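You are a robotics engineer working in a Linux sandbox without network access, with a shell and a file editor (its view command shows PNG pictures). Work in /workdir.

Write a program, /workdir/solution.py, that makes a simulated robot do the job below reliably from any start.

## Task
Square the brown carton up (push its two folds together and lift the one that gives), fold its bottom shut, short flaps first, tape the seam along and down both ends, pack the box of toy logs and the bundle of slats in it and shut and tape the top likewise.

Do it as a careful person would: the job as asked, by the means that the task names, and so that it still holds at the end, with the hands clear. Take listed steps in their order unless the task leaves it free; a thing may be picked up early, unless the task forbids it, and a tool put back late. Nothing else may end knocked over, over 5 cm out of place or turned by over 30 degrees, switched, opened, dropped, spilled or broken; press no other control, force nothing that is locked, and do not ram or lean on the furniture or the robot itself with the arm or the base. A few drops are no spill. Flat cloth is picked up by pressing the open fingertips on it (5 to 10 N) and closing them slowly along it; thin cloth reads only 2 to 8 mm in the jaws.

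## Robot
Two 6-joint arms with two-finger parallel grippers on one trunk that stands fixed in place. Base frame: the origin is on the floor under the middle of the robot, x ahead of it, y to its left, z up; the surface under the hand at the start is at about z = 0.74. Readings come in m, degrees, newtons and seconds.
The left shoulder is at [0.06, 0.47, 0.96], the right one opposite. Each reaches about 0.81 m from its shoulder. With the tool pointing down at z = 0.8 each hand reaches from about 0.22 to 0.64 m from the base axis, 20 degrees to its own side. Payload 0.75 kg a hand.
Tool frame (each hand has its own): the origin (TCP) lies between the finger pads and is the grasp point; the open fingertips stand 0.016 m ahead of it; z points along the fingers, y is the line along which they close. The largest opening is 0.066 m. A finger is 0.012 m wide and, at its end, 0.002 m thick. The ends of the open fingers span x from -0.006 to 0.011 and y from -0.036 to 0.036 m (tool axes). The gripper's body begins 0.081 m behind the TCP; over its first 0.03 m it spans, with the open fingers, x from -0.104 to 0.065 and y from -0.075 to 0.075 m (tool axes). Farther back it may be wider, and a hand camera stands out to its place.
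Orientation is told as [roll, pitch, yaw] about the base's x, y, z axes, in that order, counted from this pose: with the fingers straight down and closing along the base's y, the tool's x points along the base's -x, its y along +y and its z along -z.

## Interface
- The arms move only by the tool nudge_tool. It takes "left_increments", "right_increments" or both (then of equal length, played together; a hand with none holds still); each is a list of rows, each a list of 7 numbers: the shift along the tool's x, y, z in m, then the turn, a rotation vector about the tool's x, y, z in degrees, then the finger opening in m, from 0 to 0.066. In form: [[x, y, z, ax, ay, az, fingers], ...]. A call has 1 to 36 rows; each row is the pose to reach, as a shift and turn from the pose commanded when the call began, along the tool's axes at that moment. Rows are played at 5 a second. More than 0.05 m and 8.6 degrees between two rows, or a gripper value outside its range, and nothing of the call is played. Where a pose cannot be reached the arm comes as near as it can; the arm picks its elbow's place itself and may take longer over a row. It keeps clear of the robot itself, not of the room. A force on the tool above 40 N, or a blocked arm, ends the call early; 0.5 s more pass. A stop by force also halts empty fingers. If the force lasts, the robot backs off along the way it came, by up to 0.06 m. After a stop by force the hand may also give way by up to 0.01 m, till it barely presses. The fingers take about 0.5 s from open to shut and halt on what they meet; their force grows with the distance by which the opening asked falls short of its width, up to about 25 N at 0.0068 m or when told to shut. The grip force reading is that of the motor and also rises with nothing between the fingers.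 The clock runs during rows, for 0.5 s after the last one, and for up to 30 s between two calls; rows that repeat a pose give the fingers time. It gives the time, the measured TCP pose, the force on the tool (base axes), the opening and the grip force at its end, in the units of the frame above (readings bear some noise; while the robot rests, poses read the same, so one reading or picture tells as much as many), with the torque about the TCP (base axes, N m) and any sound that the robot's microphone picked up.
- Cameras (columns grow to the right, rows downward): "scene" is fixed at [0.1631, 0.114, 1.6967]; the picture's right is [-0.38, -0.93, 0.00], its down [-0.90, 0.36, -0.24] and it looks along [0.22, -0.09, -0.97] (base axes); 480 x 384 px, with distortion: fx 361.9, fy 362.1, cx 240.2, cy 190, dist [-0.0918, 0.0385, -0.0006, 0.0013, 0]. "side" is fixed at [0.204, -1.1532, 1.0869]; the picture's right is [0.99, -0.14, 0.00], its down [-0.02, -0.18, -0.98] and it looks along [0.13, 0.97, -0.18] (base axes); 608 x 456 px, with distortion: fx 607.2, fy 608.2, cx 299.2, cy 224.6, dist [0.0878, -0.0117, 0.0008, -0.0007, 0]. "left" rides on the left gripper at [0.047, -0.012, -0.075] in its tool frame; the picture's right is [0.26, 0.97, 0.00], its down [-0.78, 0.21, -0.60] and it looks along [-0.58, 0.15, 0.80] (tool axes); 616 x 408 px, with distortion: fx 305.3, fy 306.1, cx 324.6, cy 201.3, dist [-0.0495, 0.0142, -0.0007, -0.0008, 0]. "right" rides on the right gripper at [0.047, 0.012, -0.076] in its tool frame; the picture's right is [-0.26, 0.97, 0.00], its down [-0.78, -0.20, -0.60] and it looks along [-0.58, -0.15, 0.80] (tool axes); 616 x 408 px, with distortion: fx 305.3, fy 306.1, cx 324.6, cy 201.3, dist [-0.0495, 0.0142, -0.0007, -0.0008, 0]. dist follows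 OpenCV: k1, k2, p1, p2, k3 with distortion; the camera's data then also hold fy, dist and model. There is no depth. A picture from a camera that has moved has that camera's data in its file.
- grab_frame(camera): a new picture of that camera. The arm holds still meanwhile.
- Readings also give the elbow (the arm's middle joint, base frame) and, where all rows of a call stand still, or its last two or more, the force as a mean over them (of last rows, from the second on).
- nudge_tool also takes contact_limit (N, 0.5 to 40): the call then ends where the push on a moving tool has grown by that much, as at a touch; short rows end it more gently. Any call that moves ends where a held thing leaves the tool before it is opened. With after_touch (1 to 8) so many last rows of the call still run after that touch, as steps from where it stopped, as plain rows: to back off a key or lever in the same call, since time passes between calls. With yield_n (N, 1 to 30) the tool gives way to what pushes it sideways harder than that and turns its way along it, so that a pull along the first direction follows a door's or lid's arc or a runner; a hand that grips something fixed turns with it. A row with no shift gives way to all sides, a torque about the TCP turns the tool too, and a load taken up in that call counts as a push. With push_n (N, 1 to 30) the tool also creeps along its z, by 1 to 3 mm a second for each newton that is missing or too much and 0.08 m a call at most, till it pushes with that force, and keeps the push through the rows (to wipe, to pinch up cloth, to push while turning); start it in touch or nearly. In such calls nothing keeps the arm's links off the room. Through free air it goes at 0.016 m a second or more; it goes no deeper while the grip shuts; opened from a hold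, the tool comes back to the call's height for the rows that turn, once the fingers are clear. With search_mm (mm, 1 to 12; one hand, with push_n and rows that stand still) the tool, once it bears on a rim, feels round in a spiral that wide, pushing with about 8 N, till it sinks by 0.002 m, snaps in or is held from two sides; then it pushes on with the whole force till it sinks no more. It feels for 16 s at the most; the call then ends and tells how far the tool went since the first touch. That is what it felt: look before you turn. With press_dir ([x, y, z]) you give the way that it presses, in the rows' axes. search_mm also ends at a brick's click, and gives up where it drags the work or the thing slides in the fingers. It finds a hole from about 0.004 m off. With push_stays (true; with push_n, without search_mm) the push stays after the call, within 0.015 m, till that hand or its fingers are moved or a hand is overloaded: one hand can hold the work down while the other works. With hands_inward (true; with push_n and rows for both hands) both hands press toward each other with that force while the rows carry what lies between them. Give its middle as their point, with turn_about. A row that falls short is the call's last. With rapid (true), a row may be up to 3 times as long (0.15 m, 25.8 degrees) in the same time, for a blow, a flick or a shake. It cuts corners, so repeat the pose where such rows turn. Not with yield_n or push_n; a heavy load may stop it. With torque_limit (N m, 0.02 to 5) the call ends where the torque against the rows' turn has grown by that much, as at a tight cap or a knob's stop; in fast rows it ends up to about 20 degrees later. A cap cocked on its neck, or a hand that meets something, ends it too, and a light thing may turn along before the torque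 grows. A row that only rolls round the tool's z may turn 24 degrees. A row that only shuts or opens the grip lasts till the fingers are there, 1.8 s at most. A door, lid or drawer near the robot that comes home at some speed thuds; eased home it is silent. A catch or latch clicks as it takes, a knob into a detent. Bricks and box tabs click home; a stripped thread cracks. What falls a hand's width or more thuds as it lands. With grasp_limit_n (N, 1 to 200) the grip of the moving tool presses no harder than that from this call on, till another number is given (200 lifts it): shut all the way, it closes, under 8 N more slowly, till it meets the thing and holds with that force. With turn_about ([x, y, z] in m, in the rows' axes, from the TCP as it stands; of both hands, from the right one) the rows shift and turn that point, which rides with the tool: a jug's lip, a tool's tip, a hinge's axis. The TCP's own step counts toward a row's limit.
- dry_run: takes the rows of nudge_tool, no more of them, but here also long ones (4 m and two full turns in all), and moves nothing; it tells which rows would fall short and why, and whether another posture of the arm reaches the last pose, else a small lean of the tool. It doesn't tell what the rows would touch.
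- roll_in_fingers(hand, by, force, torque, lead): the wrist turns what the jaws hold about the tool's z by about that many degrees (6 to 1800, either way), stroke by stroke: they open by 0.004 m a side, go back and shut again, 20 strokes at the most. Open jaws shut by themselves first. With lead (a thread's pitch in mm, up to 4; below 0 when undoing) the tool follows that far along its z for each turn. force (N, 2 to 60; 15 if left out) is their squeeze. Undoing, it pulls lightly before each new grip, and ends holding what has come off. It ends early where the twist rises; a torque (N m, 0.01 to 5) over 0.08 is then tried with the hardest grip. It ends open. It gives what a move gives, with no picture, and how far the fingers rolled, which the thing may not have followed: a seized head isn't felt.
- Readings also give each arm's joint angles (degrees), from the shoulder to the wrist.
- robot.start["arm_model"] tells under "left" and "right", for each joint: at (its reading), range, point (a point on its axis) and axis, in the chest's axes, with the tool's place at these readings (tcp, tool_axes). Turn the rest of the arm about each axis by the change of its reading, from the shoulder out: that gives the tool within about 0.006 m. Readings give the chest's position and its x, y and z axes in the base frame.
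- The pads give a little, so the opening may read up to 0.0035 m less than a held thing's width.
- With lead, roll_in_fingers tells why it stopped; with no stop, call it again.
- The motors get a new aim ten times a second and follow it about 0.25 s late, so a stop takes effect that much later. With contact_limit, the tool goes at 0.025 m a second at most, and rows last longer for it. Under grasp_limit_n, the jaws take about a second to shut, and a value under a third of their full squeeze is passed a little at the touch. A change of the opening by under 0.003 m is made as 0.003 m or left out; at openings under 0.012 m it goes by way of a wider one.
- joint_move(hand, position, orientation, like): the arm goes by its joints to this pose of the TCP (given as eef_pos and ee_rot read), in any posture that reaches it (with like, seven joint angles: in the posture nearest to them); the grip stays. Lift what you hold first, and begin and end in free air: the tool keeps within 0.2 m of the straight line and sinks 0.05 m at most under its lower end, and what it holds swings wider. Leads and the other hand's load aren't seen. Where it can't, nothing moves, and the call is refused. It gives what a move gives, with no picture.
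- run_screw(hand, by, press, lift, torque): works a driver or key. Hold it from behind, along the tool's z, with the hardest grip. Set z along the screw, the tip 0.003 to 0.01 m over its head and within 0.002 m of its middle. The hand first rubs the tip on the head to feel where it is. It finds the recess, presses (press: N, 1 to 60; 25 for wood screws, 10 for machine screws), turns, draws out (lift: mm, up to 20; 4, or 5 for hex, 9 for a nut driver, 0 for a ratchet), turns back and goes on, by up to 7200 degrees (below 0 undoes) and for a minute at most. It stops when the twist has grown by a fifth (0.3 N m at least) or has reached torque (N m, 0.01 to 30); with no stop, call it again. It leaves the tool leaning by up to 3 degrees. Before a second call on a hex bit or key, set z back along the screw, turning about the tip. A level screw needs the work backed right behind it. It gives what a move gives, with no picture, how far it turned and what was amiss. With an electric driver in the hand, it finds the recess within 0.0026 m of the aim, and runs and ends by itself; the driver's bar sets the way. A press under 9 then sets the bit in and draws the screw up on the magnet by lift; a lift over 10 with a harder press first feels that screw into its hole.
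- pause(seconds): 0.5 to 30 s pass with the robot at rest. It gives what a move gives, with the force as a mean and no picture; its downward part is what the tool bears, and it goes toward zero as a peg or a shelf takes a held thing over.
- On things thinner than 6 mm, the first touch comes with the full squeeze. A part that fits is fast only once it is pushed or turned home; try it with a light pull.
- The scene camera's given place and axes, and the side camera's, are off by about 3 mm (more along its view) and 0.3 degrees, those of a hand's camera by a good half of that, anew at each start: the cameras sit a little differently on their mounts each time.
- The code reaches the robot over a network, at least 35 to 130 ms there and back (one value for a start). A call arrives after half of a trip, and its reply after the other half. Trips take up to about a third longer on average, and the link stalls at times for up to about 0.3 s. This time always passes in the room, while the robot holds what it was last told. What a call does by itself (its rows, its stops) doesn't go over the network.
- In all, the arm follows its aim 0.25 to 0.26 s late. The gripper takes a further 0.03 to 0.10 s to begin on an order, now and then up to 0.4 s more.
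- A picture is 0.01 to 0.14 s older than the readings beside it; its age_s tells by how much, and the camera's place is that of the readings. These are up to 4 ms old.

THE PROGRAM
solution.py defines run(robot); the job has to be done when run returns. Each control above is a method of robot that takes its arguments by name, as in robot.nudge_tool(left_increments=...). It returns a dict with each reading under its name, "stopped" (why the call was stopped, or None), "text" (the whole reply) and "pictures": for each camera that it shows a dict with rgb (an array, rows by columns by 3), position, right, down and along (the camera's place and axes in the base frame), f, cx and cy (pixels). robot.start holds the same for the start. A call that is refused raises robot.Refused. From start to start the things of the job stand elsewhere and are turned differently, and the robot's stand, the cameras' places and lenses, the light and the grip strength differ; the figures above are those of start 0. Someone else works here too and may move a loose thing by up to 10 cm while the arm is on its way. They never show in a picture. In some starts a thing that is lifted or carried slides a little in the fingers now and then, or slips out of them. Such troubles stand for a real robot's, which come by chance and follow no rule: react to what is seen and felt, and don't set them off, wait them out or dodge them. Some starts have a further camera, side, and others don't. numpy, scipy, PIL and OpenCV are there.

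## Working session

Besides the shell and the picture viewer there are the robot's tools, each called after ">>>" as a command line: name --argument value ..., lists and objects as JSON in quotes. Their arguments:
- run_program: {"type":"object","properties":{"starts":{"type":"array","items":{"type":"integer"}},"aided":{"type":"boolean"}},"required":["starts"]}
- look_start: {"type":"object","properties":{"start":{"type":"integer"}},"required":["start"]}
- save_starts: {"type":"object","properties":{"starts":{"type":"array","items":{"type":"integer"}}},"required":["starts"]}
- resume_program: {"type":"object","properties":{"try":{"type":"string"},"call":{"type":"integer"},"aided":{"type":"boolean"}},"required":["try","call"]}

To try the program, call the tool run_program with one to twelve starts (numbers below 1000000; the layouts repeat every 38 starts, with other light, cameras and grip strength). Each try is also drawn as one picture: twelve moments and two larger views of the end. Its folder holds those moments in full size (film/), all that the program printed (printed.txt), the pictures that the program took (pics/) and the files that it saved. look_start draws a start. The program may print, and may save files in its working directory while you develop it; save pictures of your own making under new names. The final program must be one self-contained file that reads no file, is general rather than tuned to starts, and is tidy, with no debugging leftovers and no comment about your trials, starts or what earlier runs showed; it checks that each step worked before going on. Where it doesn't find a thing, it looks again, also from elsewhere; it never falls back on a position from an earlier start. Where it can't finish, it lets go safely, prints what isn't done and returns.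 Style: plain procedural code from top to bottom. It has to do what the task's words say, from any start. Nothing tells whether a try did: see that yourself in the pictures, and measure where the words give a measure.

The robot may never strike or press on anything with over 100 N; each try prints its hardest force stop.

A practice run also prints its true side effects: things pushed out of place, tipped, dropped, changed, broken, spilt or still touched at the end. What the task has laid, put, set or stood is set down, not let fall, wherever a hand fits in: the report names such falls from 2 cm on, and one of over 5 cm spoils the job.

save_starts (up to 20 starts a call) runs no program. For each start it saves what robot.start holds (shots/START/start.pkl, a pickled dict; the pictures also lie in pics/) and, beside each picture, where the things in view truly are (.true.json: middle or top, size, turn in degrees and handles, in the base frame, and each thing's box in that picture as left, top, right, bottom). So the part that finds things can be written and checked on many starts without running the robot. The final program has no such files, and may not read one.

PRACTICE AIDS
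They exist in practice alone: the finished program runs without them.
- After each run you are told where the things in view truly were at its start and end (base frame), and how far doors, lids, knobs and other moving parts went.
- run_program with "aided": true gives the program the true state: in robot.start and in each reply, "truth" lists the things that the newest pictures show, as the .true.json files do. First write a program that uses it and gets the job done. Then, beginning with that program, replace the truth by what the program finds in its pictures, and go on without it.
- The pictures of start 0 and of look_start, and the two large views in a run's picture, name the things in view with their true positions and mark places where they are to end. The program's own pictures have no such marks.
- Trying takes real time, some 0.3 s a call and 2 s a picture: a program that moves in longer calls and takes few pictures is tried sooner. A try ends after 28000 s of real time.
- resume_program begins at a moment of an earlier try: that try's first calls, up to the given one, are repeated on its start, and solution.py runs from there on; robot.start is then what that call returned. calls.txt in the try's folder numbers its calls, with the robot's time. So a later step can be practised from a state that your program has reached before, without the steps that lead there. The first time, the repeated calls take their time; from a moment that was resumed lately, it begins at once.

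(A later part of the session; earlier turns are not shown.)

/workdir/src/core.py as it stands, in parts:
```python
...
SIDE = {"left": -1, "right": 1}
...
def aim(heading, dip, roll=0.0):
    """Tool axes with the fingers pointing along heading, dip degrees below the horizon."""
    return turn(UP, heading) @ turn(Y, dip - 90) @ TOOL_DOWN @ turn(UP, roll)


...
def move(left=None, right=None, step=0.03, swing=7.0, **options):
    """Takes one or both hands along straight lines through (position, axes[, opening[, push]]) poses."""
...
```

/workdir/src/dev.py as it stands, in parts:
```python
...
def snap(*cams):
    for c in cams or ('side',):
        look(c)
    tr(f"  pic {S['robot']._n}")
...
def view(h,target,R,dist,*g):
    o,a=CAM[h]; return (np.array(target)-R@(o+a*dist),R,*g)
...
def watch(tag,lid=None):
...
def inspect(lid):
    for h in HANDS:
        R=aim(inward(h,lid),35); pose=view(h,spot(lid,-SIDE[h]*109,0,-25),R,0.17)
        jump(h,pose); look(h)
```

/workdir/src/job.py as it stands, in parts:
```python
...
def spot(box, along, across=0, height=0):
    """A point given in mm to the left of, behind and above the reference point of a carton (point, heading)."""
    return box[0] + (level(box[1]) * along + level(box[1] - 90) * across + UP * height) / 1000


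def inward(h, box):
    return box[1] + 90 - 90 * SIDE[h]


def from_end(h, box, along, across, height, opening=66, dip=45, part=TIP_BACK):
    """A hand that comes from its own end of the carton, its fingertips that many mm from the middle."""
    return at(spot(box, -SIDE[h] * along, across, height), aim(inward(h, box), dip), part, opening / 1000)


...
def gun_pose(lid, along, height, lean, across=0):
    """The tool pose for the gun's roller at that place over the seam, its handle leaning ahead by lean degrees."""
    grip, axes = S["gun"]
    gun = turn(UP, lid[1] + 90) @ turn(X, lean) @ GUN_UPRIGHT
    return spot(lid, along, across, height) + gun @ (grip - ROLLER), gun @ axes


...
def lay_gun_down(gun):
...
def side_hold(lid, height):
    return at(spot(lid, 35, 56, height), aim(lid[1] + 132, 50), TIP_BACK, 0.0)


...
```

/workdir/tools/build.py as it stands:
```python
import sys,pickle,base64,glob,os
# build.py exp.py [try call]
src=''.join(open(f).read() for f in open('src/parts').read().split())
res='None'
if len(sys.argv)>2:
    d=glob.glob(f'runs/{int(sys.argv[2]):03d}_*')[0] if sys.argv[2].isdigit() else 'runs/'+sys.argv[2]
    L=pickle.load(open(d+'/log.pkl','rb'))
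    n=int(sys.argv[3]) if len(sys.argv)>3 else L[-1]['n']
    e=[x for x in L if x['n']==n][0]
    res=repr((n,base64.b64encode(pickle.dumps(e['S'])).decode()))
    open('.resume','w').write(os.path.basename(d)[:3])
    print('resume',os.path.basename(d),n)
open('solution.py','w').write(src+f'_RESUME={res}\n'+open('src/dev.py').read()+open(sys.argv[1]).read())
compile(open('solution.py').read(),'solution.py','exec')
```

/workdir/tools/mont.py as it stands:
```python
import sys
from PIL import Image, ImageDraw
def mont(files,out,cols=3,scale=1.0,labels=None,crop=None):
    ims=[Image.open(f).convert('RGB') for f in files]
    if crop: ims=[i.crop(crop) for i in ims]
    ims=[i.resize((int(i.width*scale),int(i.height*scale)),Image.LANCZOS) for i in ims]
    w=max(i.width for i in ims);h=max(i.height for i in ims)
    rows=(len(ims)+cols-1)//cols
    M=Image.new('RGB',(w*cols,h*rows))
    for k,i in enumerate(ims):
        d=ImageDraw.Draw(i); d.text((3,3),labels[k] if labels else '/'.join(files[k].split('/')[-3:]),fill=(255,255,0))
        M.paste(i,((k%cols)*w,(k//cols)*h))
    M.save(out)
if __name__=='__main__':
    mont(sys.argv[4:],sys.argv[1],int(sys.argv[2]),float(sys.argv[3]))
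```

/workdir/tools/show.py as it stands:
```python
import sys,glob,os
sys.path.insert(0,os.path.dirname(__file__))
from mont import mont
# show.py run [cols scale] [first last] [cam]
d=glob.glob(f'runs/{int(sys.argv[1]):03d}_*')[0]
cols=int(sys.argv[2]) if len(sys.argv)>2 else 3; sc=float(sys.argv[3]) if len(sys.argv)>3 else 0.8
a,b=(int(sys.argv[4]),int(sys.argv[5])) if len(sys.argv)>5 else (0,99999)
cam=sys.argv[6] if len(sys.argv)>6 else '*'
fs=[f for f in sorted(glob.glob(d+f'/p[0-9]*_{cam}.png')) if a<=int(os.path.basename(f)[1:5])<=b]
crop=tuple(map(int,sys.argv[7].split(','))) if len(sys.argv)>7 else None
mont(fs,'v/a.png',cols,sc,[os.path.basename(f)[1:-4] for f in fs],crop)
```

View /workdir/v/a.png

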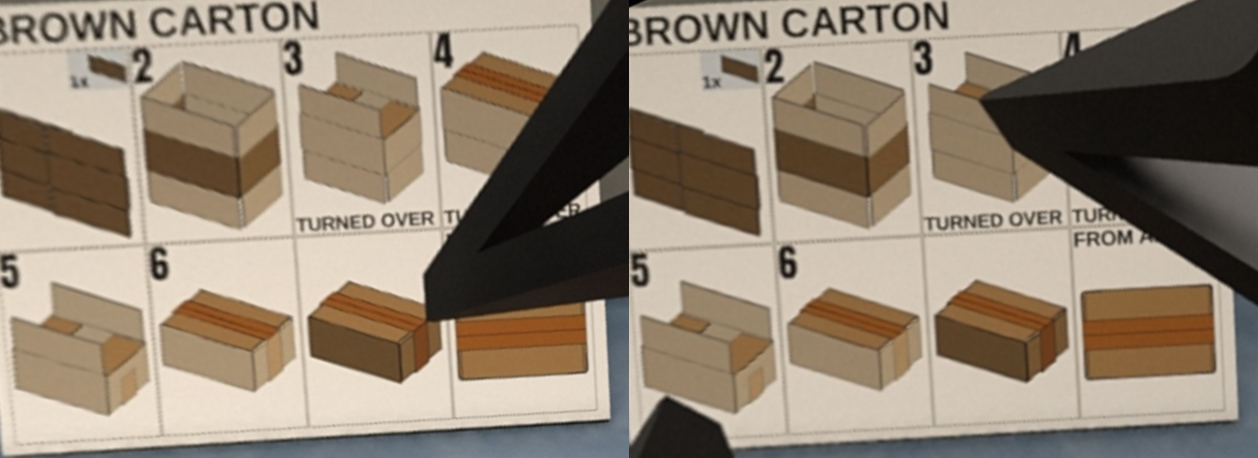

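```bash
cd /workdir && cat > exp/g6.py <<'E'
def experiment():
    global WATCH
    WATCH='scene'
    lid=(np.array([0.358,-0.097,0.834]),129)
    def roll(*rows, **options):
        move(right=[gun_pose(lid, *row) for row in rows], **{"step": 0.005, "swing": 3, **options})
        watch("roll", lid)
    for z in (-42,-36,-31,-26,-21,-15): roll((-108,z,-48))
    roll((-108, 5, -45), (-108, 17, -35),(-103,16,-22),(-96,10,-14))
    roll((-88,2,-10),(-80,-2,-10))
    roll((-40,-2,-10))
E
python3 tools/build.py exp/g6.py 60 188 && python3 tools/fake.py
```

```text
resume 060_start2 188
fake time 17 ok
right [ -2.  -1.  94.  26.  33. -60.] [ 32.  31. 108.  74.  67. -15.]
```

>>> resume_program --try "060_start2" --call 188 --aided true

```text
start 2: the program ran to its end; ended at 379 s after 18 calls; force stops 0; side effects: order carton back top is still touched; order carton front top is still touched; tape gun is still touched; picture: runs/063_start2/film.png
truly, at the start (base frame, m): brown carton middle [0.437, -0.01, 0.742], turned -90.0 degrees; box of toy logs middle [0.446, 0.238, 0.761], turned 2.0 degrees; brown carton inside top [0.397, -0.01, 0.813], turned -90.0 degrees; bundle of slats middle [0.542, 0.18, 0.755], turned 0.0 degrees; brown carton front bottom flap middle [0.356, -0.01, 0.742], turned to 0.0 degrees (shut 90.0, open 0.0); brown carton left bottom flap middle [0.36, 0.025, 0.748], turned to 0.0 degrees (shut 90.0, open 0.0); brown carton back bottom flap middle [0.356, -0.15, 0.751], turned to 0.0 degrees (shut 90.0, open 0.0); brown carton left wall middle [0.437, 0.025, 0.748], turned to 2.0 degrees (shut 90.0, open 0.0); brown carton back wall middle [0.437, -0.15, 0.751], turned to 178.0 degrees (shut 90.0, open 0.0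); brown carton left top flap middle [0.514, 0.025, 0.748], turned to 0.0 degrees (shut 90.0, open 0.0); brown carton front top flap middle [0.518, -0.01, 0.742], turned to 0.0 degrees (shut 90.0, open 0.0); brown carton back top flap middle [0.518, -0.15, 0.751], turned to 0.0 degrees (shut 90.0, open 0.0); red tape gun middle [0.456, -0.364, 0.769], turned 0.0 degrees; carton leaflet middle [0.741, -0.08, 0.873], turned -90.0 degrees
truly, at the end (base frame, m): brown carton middle [0.415, -0.053, 0.787], turned -51.0 degrees; bundle of slats middle [0.373, -0.116, 0.804], turned -50.0 degrees; brown carton left top flap middle [0.313, -0.043, 0.829], turned to 90.0 degrees (shut 90.0, open 0.0); brown carton front top flap middle [0.387, -0.076, 0.833], turned to 90.3 degrees (shut 90.0, open 0.0); brown carton back top flap middle [0.329, -0.12, 0.833], turned to 90.3 degrees (shut 90.0, open 0.0); brown carton left wall middle [0.291, -0.015, 0.787], turned to 90.8 degrees (shut 90.0, open 0.0); red tape gun middle [0.43, -0.186, 0.974], turned 128.0 degrees; brown carton back wall middle [0.302, -0.142, 0.787], turned to 89.2 degrees (shut 90.0, open 0.0); brown carton front bottom flap middle [0.387, -0.076, 0.742], turned to 90.1 degrees (shut 90.0, open 0.0); brown carton right top flap middle [0.404, -0.153, 0.829], turned to 90.0 degrees (shut 90.0, open 0.0); carton leaflet middle [0.741, -0.08, 0.873], turned -90.0 degrees
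truly, parts that move: brown carton front bottom flap turns from 90 (shut) to 0 (open) degrees: 0 at the start, 0 to 90.1 on the way, 90.1 at the end; brown carton left bottom flap turns from 90 (shut) to 0 (open) degrees: 0 at the start, 0 to 0 on the way, 0 at the end; brown carton back bottom flap turns from 90 (shut) to 0 (open) degrees: 0 at the start, 0 to 0 on the way, 0 at the end; brown carton left wall turns from 90 (shut) to 0 (open) degrees: 2 at the start, 2 to 90.8 on the way, 90.8 at the end; brown carton back wall turns from 90 (shut) to 0 (open) degrees: 178 at the start, 89.2 to 178 on the way, 89.2 at the end; brown carton left top flap turns from 90 (shut) to 0 (open) degrees: 0 at the start, 0 to 90 on the way, 90 at the end; brown carton front top flap turns from 90 (shut) to 0 (open) degrees: 0 at the start, 0 to 90.3 on the way, 90.3 at the end; brown carton back top flap turns from 90 (shut) to 0 (open) degrees: 0 at the start, 0 to 90.3 on the way, 90.3 at the end
```

```bash
cd /workdir && cat runs/063_start2/log.txt | cut -c1-90
```

```text
#189 t363 | r [544 -317 897] e[3 -7 1] a2.1 F[1 -3 -10] w22.0
  pic 190 roller [-121   -1  -50] read [-119    0  -46] lean -45 pry 1 piv 1 lt=90 ft=90 b
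#191 t364 | r [544 -316 903] e[3 -6 1] a2.1 F[1 -2 -11] w22.0 heard: rip
  pic 192 roller [-121    0  -47] read [-118    1  -40] lean -44 pry 2 piv 0 lt=90 ft=90 b
#193 t365 | r [544 -315 907] e[3 -5 0] a2.1 F[3 -3 -12] w22.1
  pic 194 roller [-121    1  -42] read [-117    1  -35] lean -44 pry 2 piv 0 lt=90 ft=90 b
#195 t366 | r [543 -315 912] e[3 -5 0] a2.0 F[4 -3 -11] w22.1 heard: snap, rip
  pic 196 roller [-122    0  -41] read [-117    0  -31] lean -43 pry 3 piv 0 lt=90 ft=90 b
#197 t366 | r [543 -315 917] e[3 -6 0] a2.0 F[2 -3 -11] w22.1 heard: rip
  pic 198 roller [-122   -2  -35] read [-117    0  -26] lean -43 pry 3 piv 1 lt=90 ft=90 b
#199 t367 | r [543 -315 923] e[2 -6 0] a2.0 F[4 -3 -11] w22.1
  pic 200 roller [-121   -1  -27] read [-117    1  -20] lean -44 pry 3 piv 0 lt=90 ft=90 b
#201 t375 | r [478 -233 1032] e[0 0 5] a1.0 F[10 3 0] w21.8 heard: rip
  pic 202 roller [-93   0  16] read [-95   3  16] lean -15 pry -0 piv 1 lt=90 ft=90 bt=90 
#203 t377 | r [461 -210 1035] e[2 0 15] a2.4 F[9 2 4] w21.8 heard: rip
  pic 204 roller [-74   5  15] read [-78   9  14] lean -12 pry -1 piv 1 lt=90 ft=90 bt=90 
#205 t379 | r [436 -180 1035] e[2 -1 15] a2.6 F[6 2 2] w21.8 heard: rip
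  pic 206 roller [-35   1  15] read [-40  10  14] lean -12 pry -1 piv 2 lt=90 ft=90 bt=90 
```

```bash
cd /workdir && python3 - <<'E'
s=open('src/dev.py').read()
s=s.replace("R=aim(inward(h,lid),35); pose=view(h,spot(lid,-SIDE[h]*109,0,-25),R,0.17)","R=aim(inward(h,lid),35 if lid[0][2]>0.87 else 55); pose=view(h,spot(lid,-SIDE[h]*109,0,-25),R,0.17 if lid[0][2]>0.87 else 0.15)")
open('src/dev.py','w').write(s)
E
cat > exp/g6.py <<'E'
def experiment():
    global WATCH
    WATCH='side'
    lid=(np.array([0.358,-0.097,0.834]),129)
    def roll(*rows, **options):
        move(right=[gun_pose(lid, *row) for row in rows], **{"step": 0.005, "swing": 3, **options})
        watch("roll", lid)
    roll((-5, -2, -10))
    move(left=[from_end("left", lid, 60, 0, 30), from_end("left", lid, 80, 30, 40, 0), side_hold(lid, 40)], step=0.012, swing=5)
    move(left=side_hold(lid, -20), step=0.006)
    roll((90, -2, -10))
    roll((106, 0, 0), (116, -2, 10))
    roll((114, -8, 25), (108, -8, 56))
    roll((102, -10, 56))
    roll((102, -36, 56))
    roll((103, -36, 45))
    roll((105, -36, 28))
    roll((135, -32, 22))
    roll((140, 50, 15), step=0.01)
    move(right=[gun_pose(lid, 60, 80, 0), gun_pose(lid, -170, 90, -20)], step=0.025)
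    move(left=[side_hold(lid, 40), from_end("left", lid, 170, 0, 120, 66, 50)], step=0.02)
    lay_gun_down((np.array([0.362,-0.382,0.769]),0))
    snap('scene','side')
    inspect(lid)
E
python3 tools/build.py exp/g6.py 63 206 && python3 tools/fake.py
```

```text
resume 063_start2 206
FAST JOINT left 209 [ 64.  21. 104. -47.  13.  54.] [ 62.  23. 102. -27.  10.  29.]
FAST JOINT left 209 [ 62.  23. 102. -27.  10.  29.] [ 60.  24. 101.   0.  10.  -3.]
FAST JOINT left 209 [ 60.  24. 101.   0.  10.  -3.] [ 58.  24.  99.  22.  13. -29.]
fake time 59 ok
right [   5.  -24.   33. -148.   23. -125.] [ 92.  60. 150.  44.  96.  53.]
left [ 47.   3.  75. -56.  15. -86.] [ 72.  44. 115.  48.  48.  71.]
```

>>> resume_program --try "063_start2" --call 206 --aided true

```text
start 2: the program ran to its end; ended at 441 s after 34 calls; force stops 0; side effects: none; picture: runs/064_start2/film.png
truly, at the start (base frame, m): brown carton middle [0.437, -0.01, 0.742], turned -90.0 degrees; box of toy logs middle [0.446, 0.238, 0.761], turned 2.0 degrees; brown carton inside top [0.397, -0.01, 0.813], turned -90.0 degrees; bundle of slats middle [0.542, 0.18, 0.755], turned 0.0 degrees; brown carton front bottom flap middle [0.356, -0.01, 0.742], turned to 0.0 degrees (shut 90.0, open 0.0); brown carton left bottom flap middle [0.36, 0.025, 0.748], turned to 0.0 degrees (shut 90.0, open 0.0); brown carton back bottom flap middle [0.356, -0.15, 0.751], turned to 0.0 degrees (shut 90.0, open 0.0); brown carton left wall middle [0.437, 0.025, 0.748], turned to 2.0 degrees (shut 90.0, open 0.0); brown carton back wall middle [0.437, -0.15, 0.751], turned to 178.0 degrees (shut 90.0, open 0.0); brown carton left top flap middle [0.514, 0.025, 0.748], turned to 0.0 degrees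 (shut 90.0, open 0.0); brown carton front top flap middle [0.518, -0.01, 0.742], turned to 0.0 degrees (shut 90.0, open 0.0); brown carton back top flap middle [0.518, -0.15, 0.751], turned to 0.0 degrees (shut 90.0, open 0.0); red tape gun middle [0.456, -0.364, 0.769], turned 0.0 degrees; carton leaflet middle [0.741, -0.08, 0.873], turned -90.0 degrees
truly, at the end (base frame, m): brown carton middle [0.415, -0.053, 0.787], turned -51.0 degrees; brown carton right wall middle [0.426, -0.18, 0.787], turned to 90.9 degrees (shut 90.0, open 0.0); brown carton left wall middle [0.291, -0.015, 0.787], turned to 90.9 degrees (shut 90.0, open 0.0); brown carton right top flap middle [0.404, -0.152, 0.829], turned to 89.9 degrees (shut 90.0, open 0.0); brown carton left top flap middle [0.313, -0.043, 0.829], turned to 89.9 degrees (shut 90.0, open 0.0); brown carton right bottom flap middle [0.404, -0.152, 0.745], turned to 89.7 degrees (shut 90.0, open 0.0); brown carton left bottom flap middle [0.313, -0.043, 0.745], turned to 89.7 degrees (shut 90.0, open 0.0); red tape gun middle [0.458, -0.361, 0.769], turned -1.0 degrees; brown carton back top flap middle [0.33, -0.12, 0.833], turned to 90.1 degrees (shut 90.0, open 0.0); brown carton front top flap middle [0.387, -0.076, 0.833], turned to 90.3 degrees (shut 90.0, open 0.0); brown carton back wall middle [0.302, -0.142, 0.787], turned to 89.1 degrees (shut 90.0, open 0.0); brown carton front bottom flap middle [0.387, -0.076, 0.742], turned to 90.0 degrees (shut 90.0, open 0.0); carton leaflet middle [0.741, -0.08, 0.873], turned -90.0 degrees
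truly, parts that move: brown carton front bottom flap turns from 90 (shut) to 0 (open) degrees: 0 at the start, 0 to 90.1 on the way, 90 at the end; brown carton left bottom flap turns from 90 (shut) to 0 (open) degrees: 0 at the start, 0 to 89.7 on the way, 89.7 at the end; brown carton back bottom flap turns from 90 (shut) to 0 (open) degrees: 0 at the start, 0 to 0 on the way, 0 at the end; brown carton left wall turns from 90 (shut) to 0 (open) degrees: 2 at the start, 2 to 90.9 on the way, 90.9 at the end; brown carton back wall turns from 90 (shut) to 0 (open) degrees: 178 at the start, 89.1 to 178 on the way, 89.1 at the end; brown carton left top flap turns from 90 (shut) to 0 (open) degrees: 0 at the start, 0 to 90 on the way, 89.9 at the end; brown carton front top flap turns from 90 (shut) to 0 (open) degrees: 0 at the start, 0 to 90.3 on the way, 90.3 at the end; brown carton back top flap turns from 90 (shut) to 0 (open) degrees: 0 at the start, 0 to 90.3 on the way, 90.1 at the end
```

```bash
cd /workdir && cat runs/064_start2/log.txt | sed 's/lt=90//;s/rt=90//;s/ft=90//;s/bt=90//' | cut -c1-120; python3 tools/show.py 64 2 1 234 999
```

```text
#207 t381 | r [413 -151 1035] e[1 0 15] a2.5 F[8 4 4] w21.8 heard: rip
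  pic 208 roller [ 4  1 15] read [-2  9 14] lean -12 pry -1 piv 2     lw=91 | C[358 -97 787] y129
#209 t385 | l [381 -29 892] e[1 1 1] a0.1 F[-9 9 1] w0.0
#210 t388 | l [384 -34 853] e[4 -3 21] a2.3 F[-1 5 18] w0.0
#211 t392 | r [355 -76 1033] e[3 2 13] a2.6 F[-4 -8 3] w21.8 heard: rip, rip, rip
  pic 212 roller [104   2  16] read [95 10 13] lean -14 pry -2 piv 2     lw=91 | C[358 -98 787] y129
#213 t397 | r [292  -4 1032] e[-1 0 -1] a0.2 F[-2 -11 -6] w22.1
  pic 214 roller [127  -3  -3] read [117  -1  -3] lean 7 pry -3 piv 0     lw=91 | C[358 -98 787] y129
#215 t404 | r [203 103 966] e[-3 1 -2] a1.3 F[0 -22 -4] w22.1
  pic 216 roller [123  -6 -20] read [114  -1 -13] lean 52 pry -3 piv 1     lw=91 | C[358 -98 787] y129
#217 t405 | r [205 100 968] e[-5 2 2] a1.8 F[-4 26 -5] w22.3
  pic 218 roller [122  -6 -20] read [111   0 -12] lean 51 pry -4 piv 1     lw=91 | C[358 -98 787] y129
#219 t407 | r [205 100 939] e[-5 2 -1] a1.7 F[-2 6 0] w22.5
  pic 220 roller [124  -6 -51] read [110   0 -40] lean 50 pry -5 piv 1     lw=91 | C[358 -98 787] y129
#221 t409 | r [226 77 965] e[-3 1 1] a1.0 F[0 21 -5] w22.7
  pic 222 roller [125  -3 -47] read [108   0 -37] lean 38 pry -6 piv 0     lw=91 | C[358 -98 787] y129
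#223 t412 | r [257 37 991] e[-4 2 1] a1.6 F[0 17 -5] w22.7 heard: snap
  pic 224 roller [131  -3 -41] read [113   0 -37] lean 22 pry -5 piv 1     lw=91 | C[358 -98 787] y129
#225 t414 | r [255  43 1001] e[0 -1 1] a0.5 F[0 1 -9] w22.7
  pic 226 roller [153  -2 -35] read [136   1 -31] lean 17 pry -5 piv 0     lw=91 | C[358 -98 787] y129
#227 t416 | r [268  27 1085] e[1 -1 1] a0.2 F[0  1 -10] w22.5
  pic 228 roller [157  -1  49] read [139   0  51] lean 10 pry -5 piv -0     lw=91 | C[358 -98 787] y129
#229 t421 | r [536 -306 1096] e[0 -2 -1] a0.3 F[-11  0 -10] w21.8
#230 t425 | l [248 38 971] e[0 -1 0] a0.2 F[5 -8 0] w66.1
#231 t429 | r [399 -377 1009] e[2 1 -2] a0.8 F[9 5 -2] w21.8
#232 t431 | r [396 -378 812] e[-1 0 0] a0.3 F[-6 -2 2] w21.8
#233 t434 | r [397 -378 762] e[0 1 -1] a0.2 F[-4 -1 3] w21.8
#234 t437 | r [397 -378 959] e[0 1 -2] a0.6 F[-1 0 -5] w66.1
  pic 236     lw=91 | C[358 -97 787] y129
#237 t438 | l [247 23 834] e[3 -4 11] a1.5 F[0 -1 2] w66.1
#239 t441 | r [455 -233 829] e[0 1 7] a0.9 F[-11 -4  1] w66.1
```

View /workdir/v/a.png

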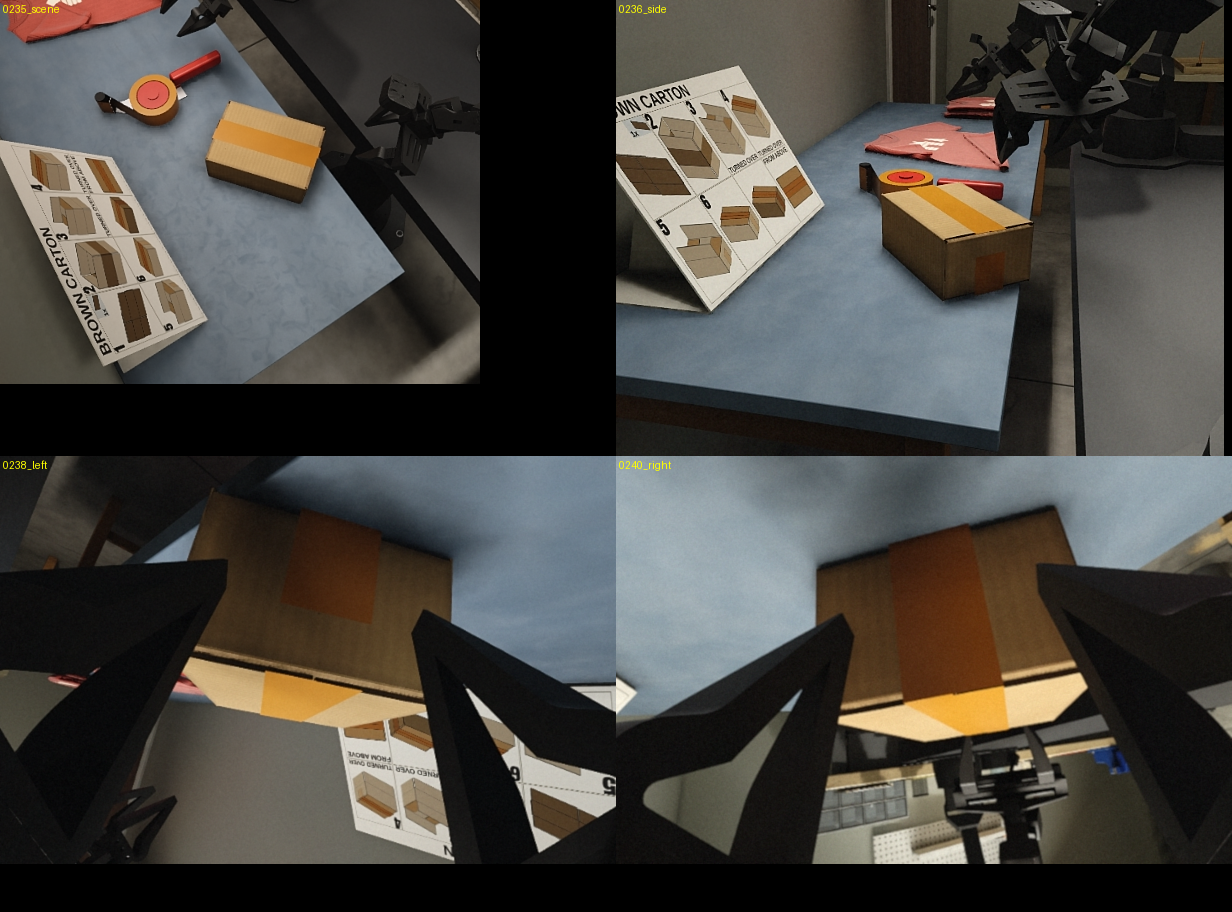

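```bash
cd /workdir && python3 - <<'E'
import cv2,numpy as np
s=[cv2.resize(cv2.imread(f'runs/064_start2/p{n:04d}_side.png')[130:310,300:480],None,fx=2.4,fy=2.4,interpolation=cv2.INTER_CUBIC) for n in (214,216,220,222,224,226)]
im=np.vstack([np.hstack(s[:3]),np.hstack(s[3:])]); cv2.imwrite('v/a.png',(255*(im/255.)**0.6).astype(np.uint8))
E
```

```text
(no output)
```

View /workdir/v/a.png

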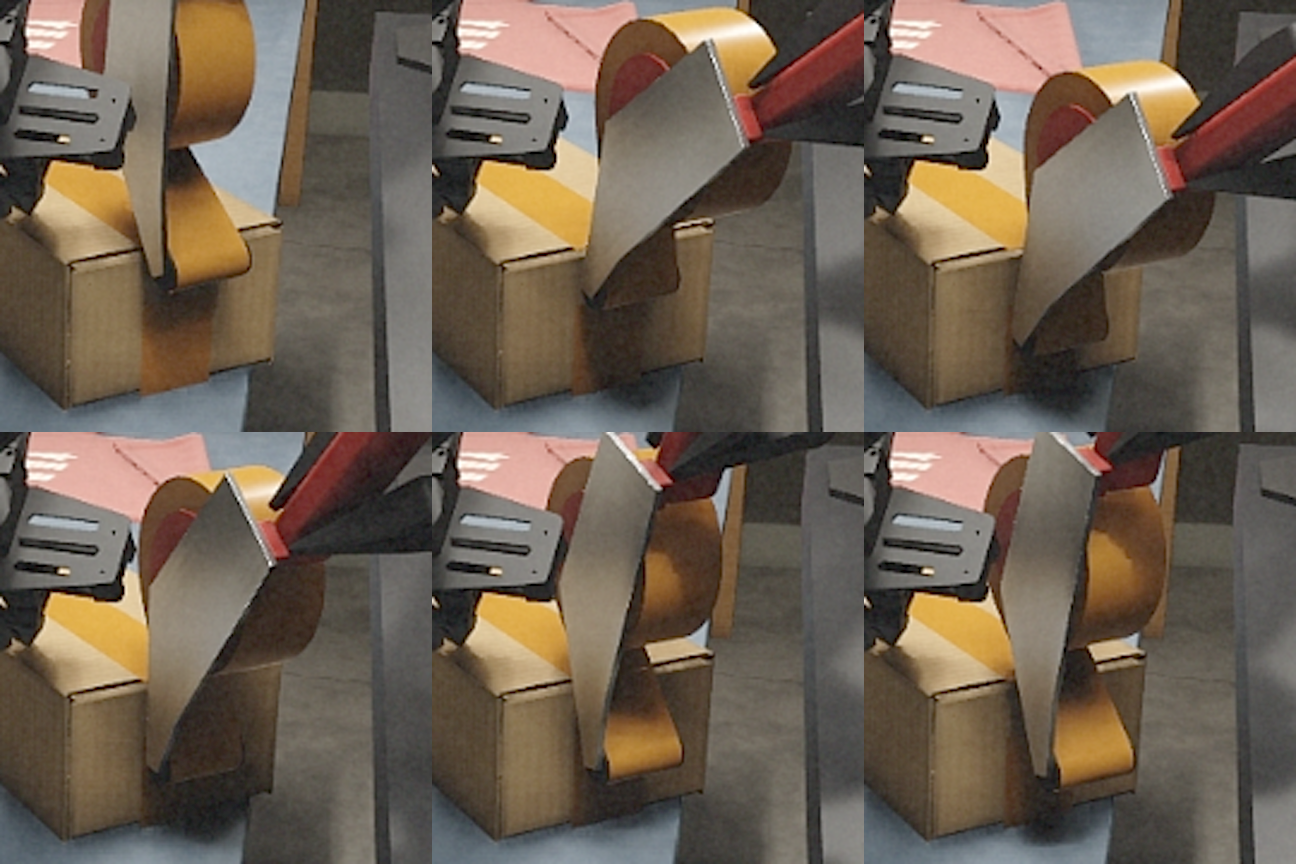

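```bash
cd /workdir; ls; ls src exp tools; wc -l src/*.py; cat src/core.py
```

```text
exp
pics
runs
shots
solution.py
src
start0
tools
v
exp:
e1.py
e10.py
e11.py
e12.py
e13.py
e14.py
e15.py
e16.py
e17.py
e18.py
e19.py
e2.py
e20.py
e21.py
e22.py
e23.py
e24.py
e25.py
e26.py
e27.py
e28.py
e29.py
e3.py
e30.py
e31.py
e32.py
e33.py
e34.py
e35.py
e36.py
e4.py
e5.py
e6.py
e7.py
e8.py
e9.py
f1.py
f2.py
f3.py
f4.py
f5.py
f6.py
f7.py
g1.py
g2.py
g3.py
g4.py
g5.py
g6.py

src:
core.py
core_old.py
dev.py
dev_old.py
job.py
parts

tools:
build.py
cal.pkl
fake.py
fk.py
front.json
front.py
geo.py
goods.py
kin.py
lay.py
leaf.py
leaf2.py
leaf3.py
leafref.png
lg.sh
load.py
mont.py
o1.py
place.py
plan.py
reach1.py
reach2.py
servo.py
servo2.py
servo3.py
servo4.py
show.py
srch.py
srch2.py
srch3.py
srch4.py
srch5.py
srch6.py
srch7.py
srch8.py
srch9.py
stiff.py
stiff2.py
tab.py
top.py
  295 src/core.py
  252 src/core_old.py
  131 src/dev.py
  133 src/dev_old.py
  274 src/job.py
 1085 total
import numpy as np
import cv2
from scipy.spatial.transform import Rotation as Rot

HANDS = ("left", "right")
SIDE = {"left": -1, "right": 1}
X, Y, UP = np.eye(3)
TOOL_DOWN = np.diag([-1.0, 1.0, -1.0])
TOOL_IN_WRIST = np.array([[0.0, 0.0, 1.0], [0.0, 1.0, 0.0], [-1.0, 0.0, 0.0]])
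UPPER_ARM, UPPER_BEND, FOREARM, HAND = 0.3059, 11.23, 0.3, 0.1997
JOINT_LOW = np.array([-175, -104, 13, -173, -103, -173])
JOINT_HIGH = np.array([175, 69, 176, 173, 124, 173])
OPEN = 0.066
SLACK = np.array([0.17, 0.3, 0.48, 0.15, 0.27, 0.2])
SAG = np.array([[0, 0, 0], [1.055, 0.754, 0.181], [0, 0.401, 0.035], [0, 0, 0.545], [0, 0, 0.29], [0, 0, 0]])
LOAD_SAG = np.array([0, 1.15, 0.5, 3.5, 2.3, 3.0])
SOFTNESS = np.array([0.26, 0.3, 0.18, 0.7, 0.2, 3.0])
S = {}


class Unfinished(Exception):
    pass


def unit(v):
    return np.asarray(v, float) / np.linalg.norm(v)


def turn(axis, degrees):
    return cv2.Rodrigues(unit(axis) * np.radians(degrees))[0]


def level(heading):
    return np.array([np.cos(np.radians(heading)), np.sin(np.radians(heading)), 0.0])


def heading_of(v):
    return float(np.degrees(np.arctan2(v[1], v[0])))


def wrap(angle, period=360):
    return (angle + period / 2) % period - period / 2


def aim(heading, dip, roll=0.0):
    """Tool axes with the fingers pointing along heading, dip degrees below the horizon."""
    return turn(UP, heading) @ turn(Y, dip - 90) @ TOOL_DOWN @ turn(UP, roll)


def shoulder(h):
    return np.array([0.06, -0.47 * SIDE[h], 0.96])


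def links(h, q):
    """The axes of the six joints, the directions of upper arm, forearm and hand, and the tool's axes."""
    s = SIDE[h]
    waist = turn(UP, s * q[0])
    fore = waist @ turn(Y, q[1] + q[2] - 90) @ turn(X, s * q[3])
    hand = fore @ turn(Y, q[4]) @ turn(X, s * q[5])
    joints = np.array([s * UP, waist[:, 1], waist[:, 1], s * fore[:, 0], fore[:, 1], s * hand[:, 0]])
    return joints, np.array([waist @ turn(Y, q[1] + UPPER_BEND) @ UP, fore[:, 0], hand[:, 0]]), hand @ TOOL_IN_WRIST


def forward(h, q):
    _, limbs, axes = links(h, q)
    return shoulder(h) + np.array([UPPER_ARM, FOREARM, HAND]) @ limbs, axes


def sag(h, q):
    """By how many degrees each joint gives under the weight of the arm and of what the hand carries."""
    joints, limbs, axes = links(h, q)
    levers = SAG @ limbs
    if S["load"][h] is not None:
        from_wrist = HAND * limbs[2] + axes @ S["load"][h]
        from_elbow = from_wrist + FOREARM * limbs[1]
        from_shoulder = from_elbow + UPPER_ARM * limbs[0]
        levers += LOAD_SAG[:, None] * np.array([from_shoulder] * 2 + [from_elbow] + [from_wrist] * 3)
    return np.sum(joints * np.cross(UP, levers), axis=1)


def strain(h, q, push):
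    """By how many degrees each joint has to be led on for the tool to push with the given force."""
    joints, limbs, _ = links(h, q)
    levers = np.cumsum((np.array([[UPPER_ARM], [FOREARM], [HAND]]) * limbs)[::-1], axis=0)[[2, 2, 1, 0, 0, 0]]
    return SOFTNESS * np.sum(joints * np.cross(levers, push), axis=1)


def inverse(h, p, axes, near):
    """Joint angles for a tool pose, nearest to the given ones; None if the arm is too short."""
    s = SIDE[h]
    w = p - HAND * axes[:, 2] - shoulder(h)
    d = np.linalg.norm(w)
    if d >= UPPER_ARM + FOREARM:
        return None
    lift = np.degrees(np.arcsin(w[2] / d) + np.arccos((UPPER_ARM ** 2 + d * d - FOREARM ** 2) / (2 * UPPER_ARM * d)))
    bend = np.degrees(np.arccos((UPPER_ARM ** 2 + FOREARM ** 2 - d * d) / (2 * UPPER_ARM * FOREARM)))
    arm = [s * heading_of(w), 90 - lift - UPPER_BEND, 180 - bend + UPPER_BEND]
    m = (turn(UP, s * arm[0]) @ turn(Y, arm[1] + arm[2] - 90)).T @ axes @ TOOL_IN_WRIST.T
    a, b, c = np.degrees([np.arctan2(m[1, 0], -m[2, 0]), np.arccos(np.clip(m[0, 0], -1, 1)), np.arctan2(m[0, 1], m[0, 2])])
    ways = [np.array(arm + [s * a, b, s * c]), np.array(arm + [s * a + 180, -b, s * c + 180])]
    return min((near + wrap(q - near) for q in ways), key=lambda q: np.abs(q - near).sum())


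def note(reply):
    """Keeps a reply's readings, with the tool poses corrected by the joints' offsets."""
    for h in HANDS:
        if h + "_eef_pos" in reply:
            axes = Rot.from_euler("xyz", reply[h + "_ee_rot"], degrees=True).as_matrix() @ TOOL_DOWN
            S["read"][h] = (np.array(reply[h + "_eef_pos"]), axes)
            S["joints"][h] = np.delete(reply[h + "_joint angles"], 2)
            S["at"][h] = true_pose(h, S["read"][h], S["joints"][h], S["offset"][h])
            S["force"][h] = np.array(reply[h + "_ft_force"])
            S["moment"][h] = np.array(reply[h + "_moment"])
            S["width"][h] = reply[h + "_gripper_width"]
    return reply


def true_pose(h, read, joints, offset):
    (p0, r0), (p1, r1) = forward(h, joints), forward(h, joints + offset)
    return read[0] + p1 - p0, r1 @ r0.T @ read[1]


def begin(robot):
    S.update(robot=robot, read={}, at={}, joints={}, force={}, moment={}, width={},
             offset={h: np.zeros(6) for h in HANDS}, lead={h: np.zeros(6) for h in HANDS},
             grip={h: OPEN for h in HANDS}, push={h: np.zeros(3) for h in HANDS}, load={h: None for h in HANDS})
    note(robot.start)
    S["sent"] = dict(S["read"])
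    S["goal"] = dict(S["joints"])
    S["cmd"] = dict(S["at"])


def set_offsets(h, offset):
    S["goal"][h] = S["goal"][h] + offset - S["offset"][h]
    S["offset"][h] = np.array(offset, float)
    S["cmd"][h] = forward(h, S["goal"][h])
    S["at"][h] = true_pose(h, S["read"][h], S["joints"][h], S["offset"][h])


def between(a, b, t):
    swing = Rot.from_matrix(a[1].T @ b[1]).as_rotvec()
    return (a[0] + (b[0] - a[0]) * t, a[1] @ Rot.from_rotvec(swing * t).as_matrix(),
            *(u + (v - u) * t for u, v in zip(a[2:], b[2:])))


def gap(a, b):
    return np.linalg.norm(b[0] - a[0]), np.degrees(Rot.from_matrix(a[1].T @ b[1]).magnitude())


def within(h, q):
    return q is not None and np.all(JOINT_LOW < q - S["offset"][h]) and np.all(q - S["offset"][h] < JOINT_HIGH)


def plan_rows(h, poses):
    """Turns true poses into rows of (joints, lead against the joints' friction, pose to send, opening)."""
    q, lead, rows = S["goal"][h], S["lead"][h], []
    for p, axes, grip, push in poses:
        new = inverse(h, p, axes, q)
        if not within(h, new):
            raise Unfinished(f"the {h} hand can't reach {np.round(p, 3)} {new}")
        give = sag(h, new)
        slack = SLACK + np.eye(6)[1] * 0.6 * abs(give[1])
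        lead = np.clip(lead + 8 * (new - q), -slack, slack)
        q = new
        rows.append((q, lead, forward(h, q - S["offset"][h] - give + lead + strain(h, q, push)), grip, push))
    return rows


def play(rows, **options):
    """Plays planned rows and keeps track of where the command lies afterwards."""
    for k in range(0, len(next(iter(rows.values()))), 36):
        part = {h: r[k:k + 36] for h, r in rows.items()}
        args = {}
        for h, r in part.items():
            p0, r0 = S["sent"][h]
            args[h + "_increments"] = [
                [*map(float, r0.T @ (p - p0)), *map(float, Rot.from_matrix(r0.T @ axes).as_rotvec(degrees=True)),
                 float(np.clip(grip, 0, OPEN))] for _, _, (p, axes), grip, _ in r]
        reply = note(S["robot"].nudge_tool(**args, **options))
        short = any("out of reach" in key for key in reply)
        for h, r in part.items():
            if reply["stopped"] or short:
                S["goal"][h], S["lead"][h], S["sent"][h] = S["joints"][h] + S["offset"][h], np.zeros(6), S["read"][h]
                S["push"][h] = np.zeros(3)
            else:
                S["goal"][h], S["lead"][h], S["sent"][h], S["grip"][h], S["push"][h] = r[-1]
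            S["cmd"][h] = forward(h, S["goal"][h])
        if reply["stopped"] or short:
            break
    return reply


def move(left=None, right=None, step=0.03, swing=7.0, **options):
    """Takes one or both hands along straight lines through (position, axes[, opening[, push]]) poses."""
    paths = {h: [p] if isinstance(p, tuple) else list(p) for h, p in zip(HANDS, (left, right)) if p is not None}
    last = {h: (*S["cmd"][h], S["grip"][h], S["push"][h]) for h in paths}
    poses = {h: [] for h in paths}
    for k in range(max(map(len, paths.values()))):
        goal = {}
        for h, path in paths.items():
            w = path[min(k, len(path) - 1)]
            w = (*w, None, np.zeros(3)) if len(w) == 2 else (*w, np.zeros(3))[:4]
            goal[h] = tuple(old if new is None else np.asarray(new, float) for old, new in zip(last[h], w))
        n = max(int(max(np.divide(gap(last[h], goal[h]), (step, swing)).max(),
                        np.linalg.norm(goal[h][3] - last[h][3]) / 8) - 1e-6) + 1 for h in paths)
        for h in paths:
            poses[h] += [between(last[h], goal[h], (i + 1) / n) for i in range(n)]
        last = goal
    rows = {h: plan_rows(h, poses[h]) for h in paths}
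    for h in rows:
        sent = [S["sent"][h]] + [row[2] for row in rows[h]]
        if step > 0.002 and any(d > 0.048 or a > 8.4 for d, a in map(gap, sent, sent[1:])):
            return move(left, right, 0.7 * step, 0.7 * swing, **options)
    return play(rows, **options)


def settle(left=None, right=None, tolerance=0.002, tries=3):
    """Corrects the command until the readings show the hands at the given poses."""
    goals = {h: g for h, g in zip(HANDS, (left, right)) if g is not None}
    for _ in range(tries):
        fix = {}
        for h, g in goals.items():
            d, a = gap(S["at"][h], g)
            if d > tolerance or a > 1.5:
                fix[h] = (S["cmd"][h][0] + 0.9 * (g[0] - S["at"][h][0]), g[1] @ S["at"][h][1].T @ S["cmd"][h][1])
        if not fix:
            break
        move(**fix)


def follow(h, q, poses):
    """The joint angles along a path begun in posture q, or None where it leaves the arm's range."""
    way, last = [q], poses[0]
    for pose in poses[1:]:
        d, a = gap(last, pose)
        n = int(max(d / 0.02, a / 6)) + 1
        for i in range(n):
            way.append(inverse(h, *between(last[:2], pose[:2], (i + 1) / n), way[-1]))
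            if not within(h, way[-1]):
                return None
        last = pose
    return np.array(way)


def posture(h, poses):
    """The joint angles at the first pose from which the arm gets through the others best, or None."""
    q = inverse(h, *poses[0][:2], np.zeros(6))
    best = None
    if q is not None:
        for start in (q, wrap(q * [1, 1, 1, 1, -1, 1] + [0, 0, 0, 180, 0, 180])):
            way = follow(h, start, poses) if within(h, start) else None
            if way is not None:
                room = min((way - JOINT_LOW)[:, 3:].min(), (JOINT_HIGH - way)[:, 3:].min(), 25)
                cost = np.abs(start - S["goal"][h]).max() - 8 * room
                if best is None or cost < best[0]:
                    best = (cost, start)


def jump(h, *poses):
    """Takes a hand by its joints to the first pose, in a posture that suits the ones to follow."""
    p, axes = poses[0][:2]
    q = posture(h, poses)
    if q is None:
        raise Unfinished(f"the {h} hand can't reach {np.round(p, 3)} and go on from there")
    sent = forward(h, q - S["offset"][h] - sag(h, q))
    note(S["robot"].joint_move(hand=h, position=sent[0].tolist(), like=np.insert(q, 2, 0).tolist(),
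                               orientation=Rot.from_matrix(sent[1] @ TOOL_DOWN).as_euler("xyz", degrees=True).tolist()))
    S["sent"][h], S["cmd"][h], S["goal"][h], S["lead"][h] = sent, (p, axes), q, np.zeros(6)


def look(camera):
    return S["robot"].grab_frame(camera=camera)["pictures"][camera]


def at(point, axes, part, *opening):
    """The tool pose that brings a part of the hand, given in the tool's axes, to a point."""
    return (point - axes @ part, axes, *opening)


def where(h, part):
    return S["at"][h][0] + S["at"][h][1] @ part


def shifted(pose, by):
    return (pose[0] + by, *pose[1:])


def pressing(pose, newtons):
    return (*pose[:3], -UP * newtons)


def both(path, **options):
    """Moves both hands along the path that a function gives for each."""
    return move(**{h: path(h) for h in HANDS}, **options)
```

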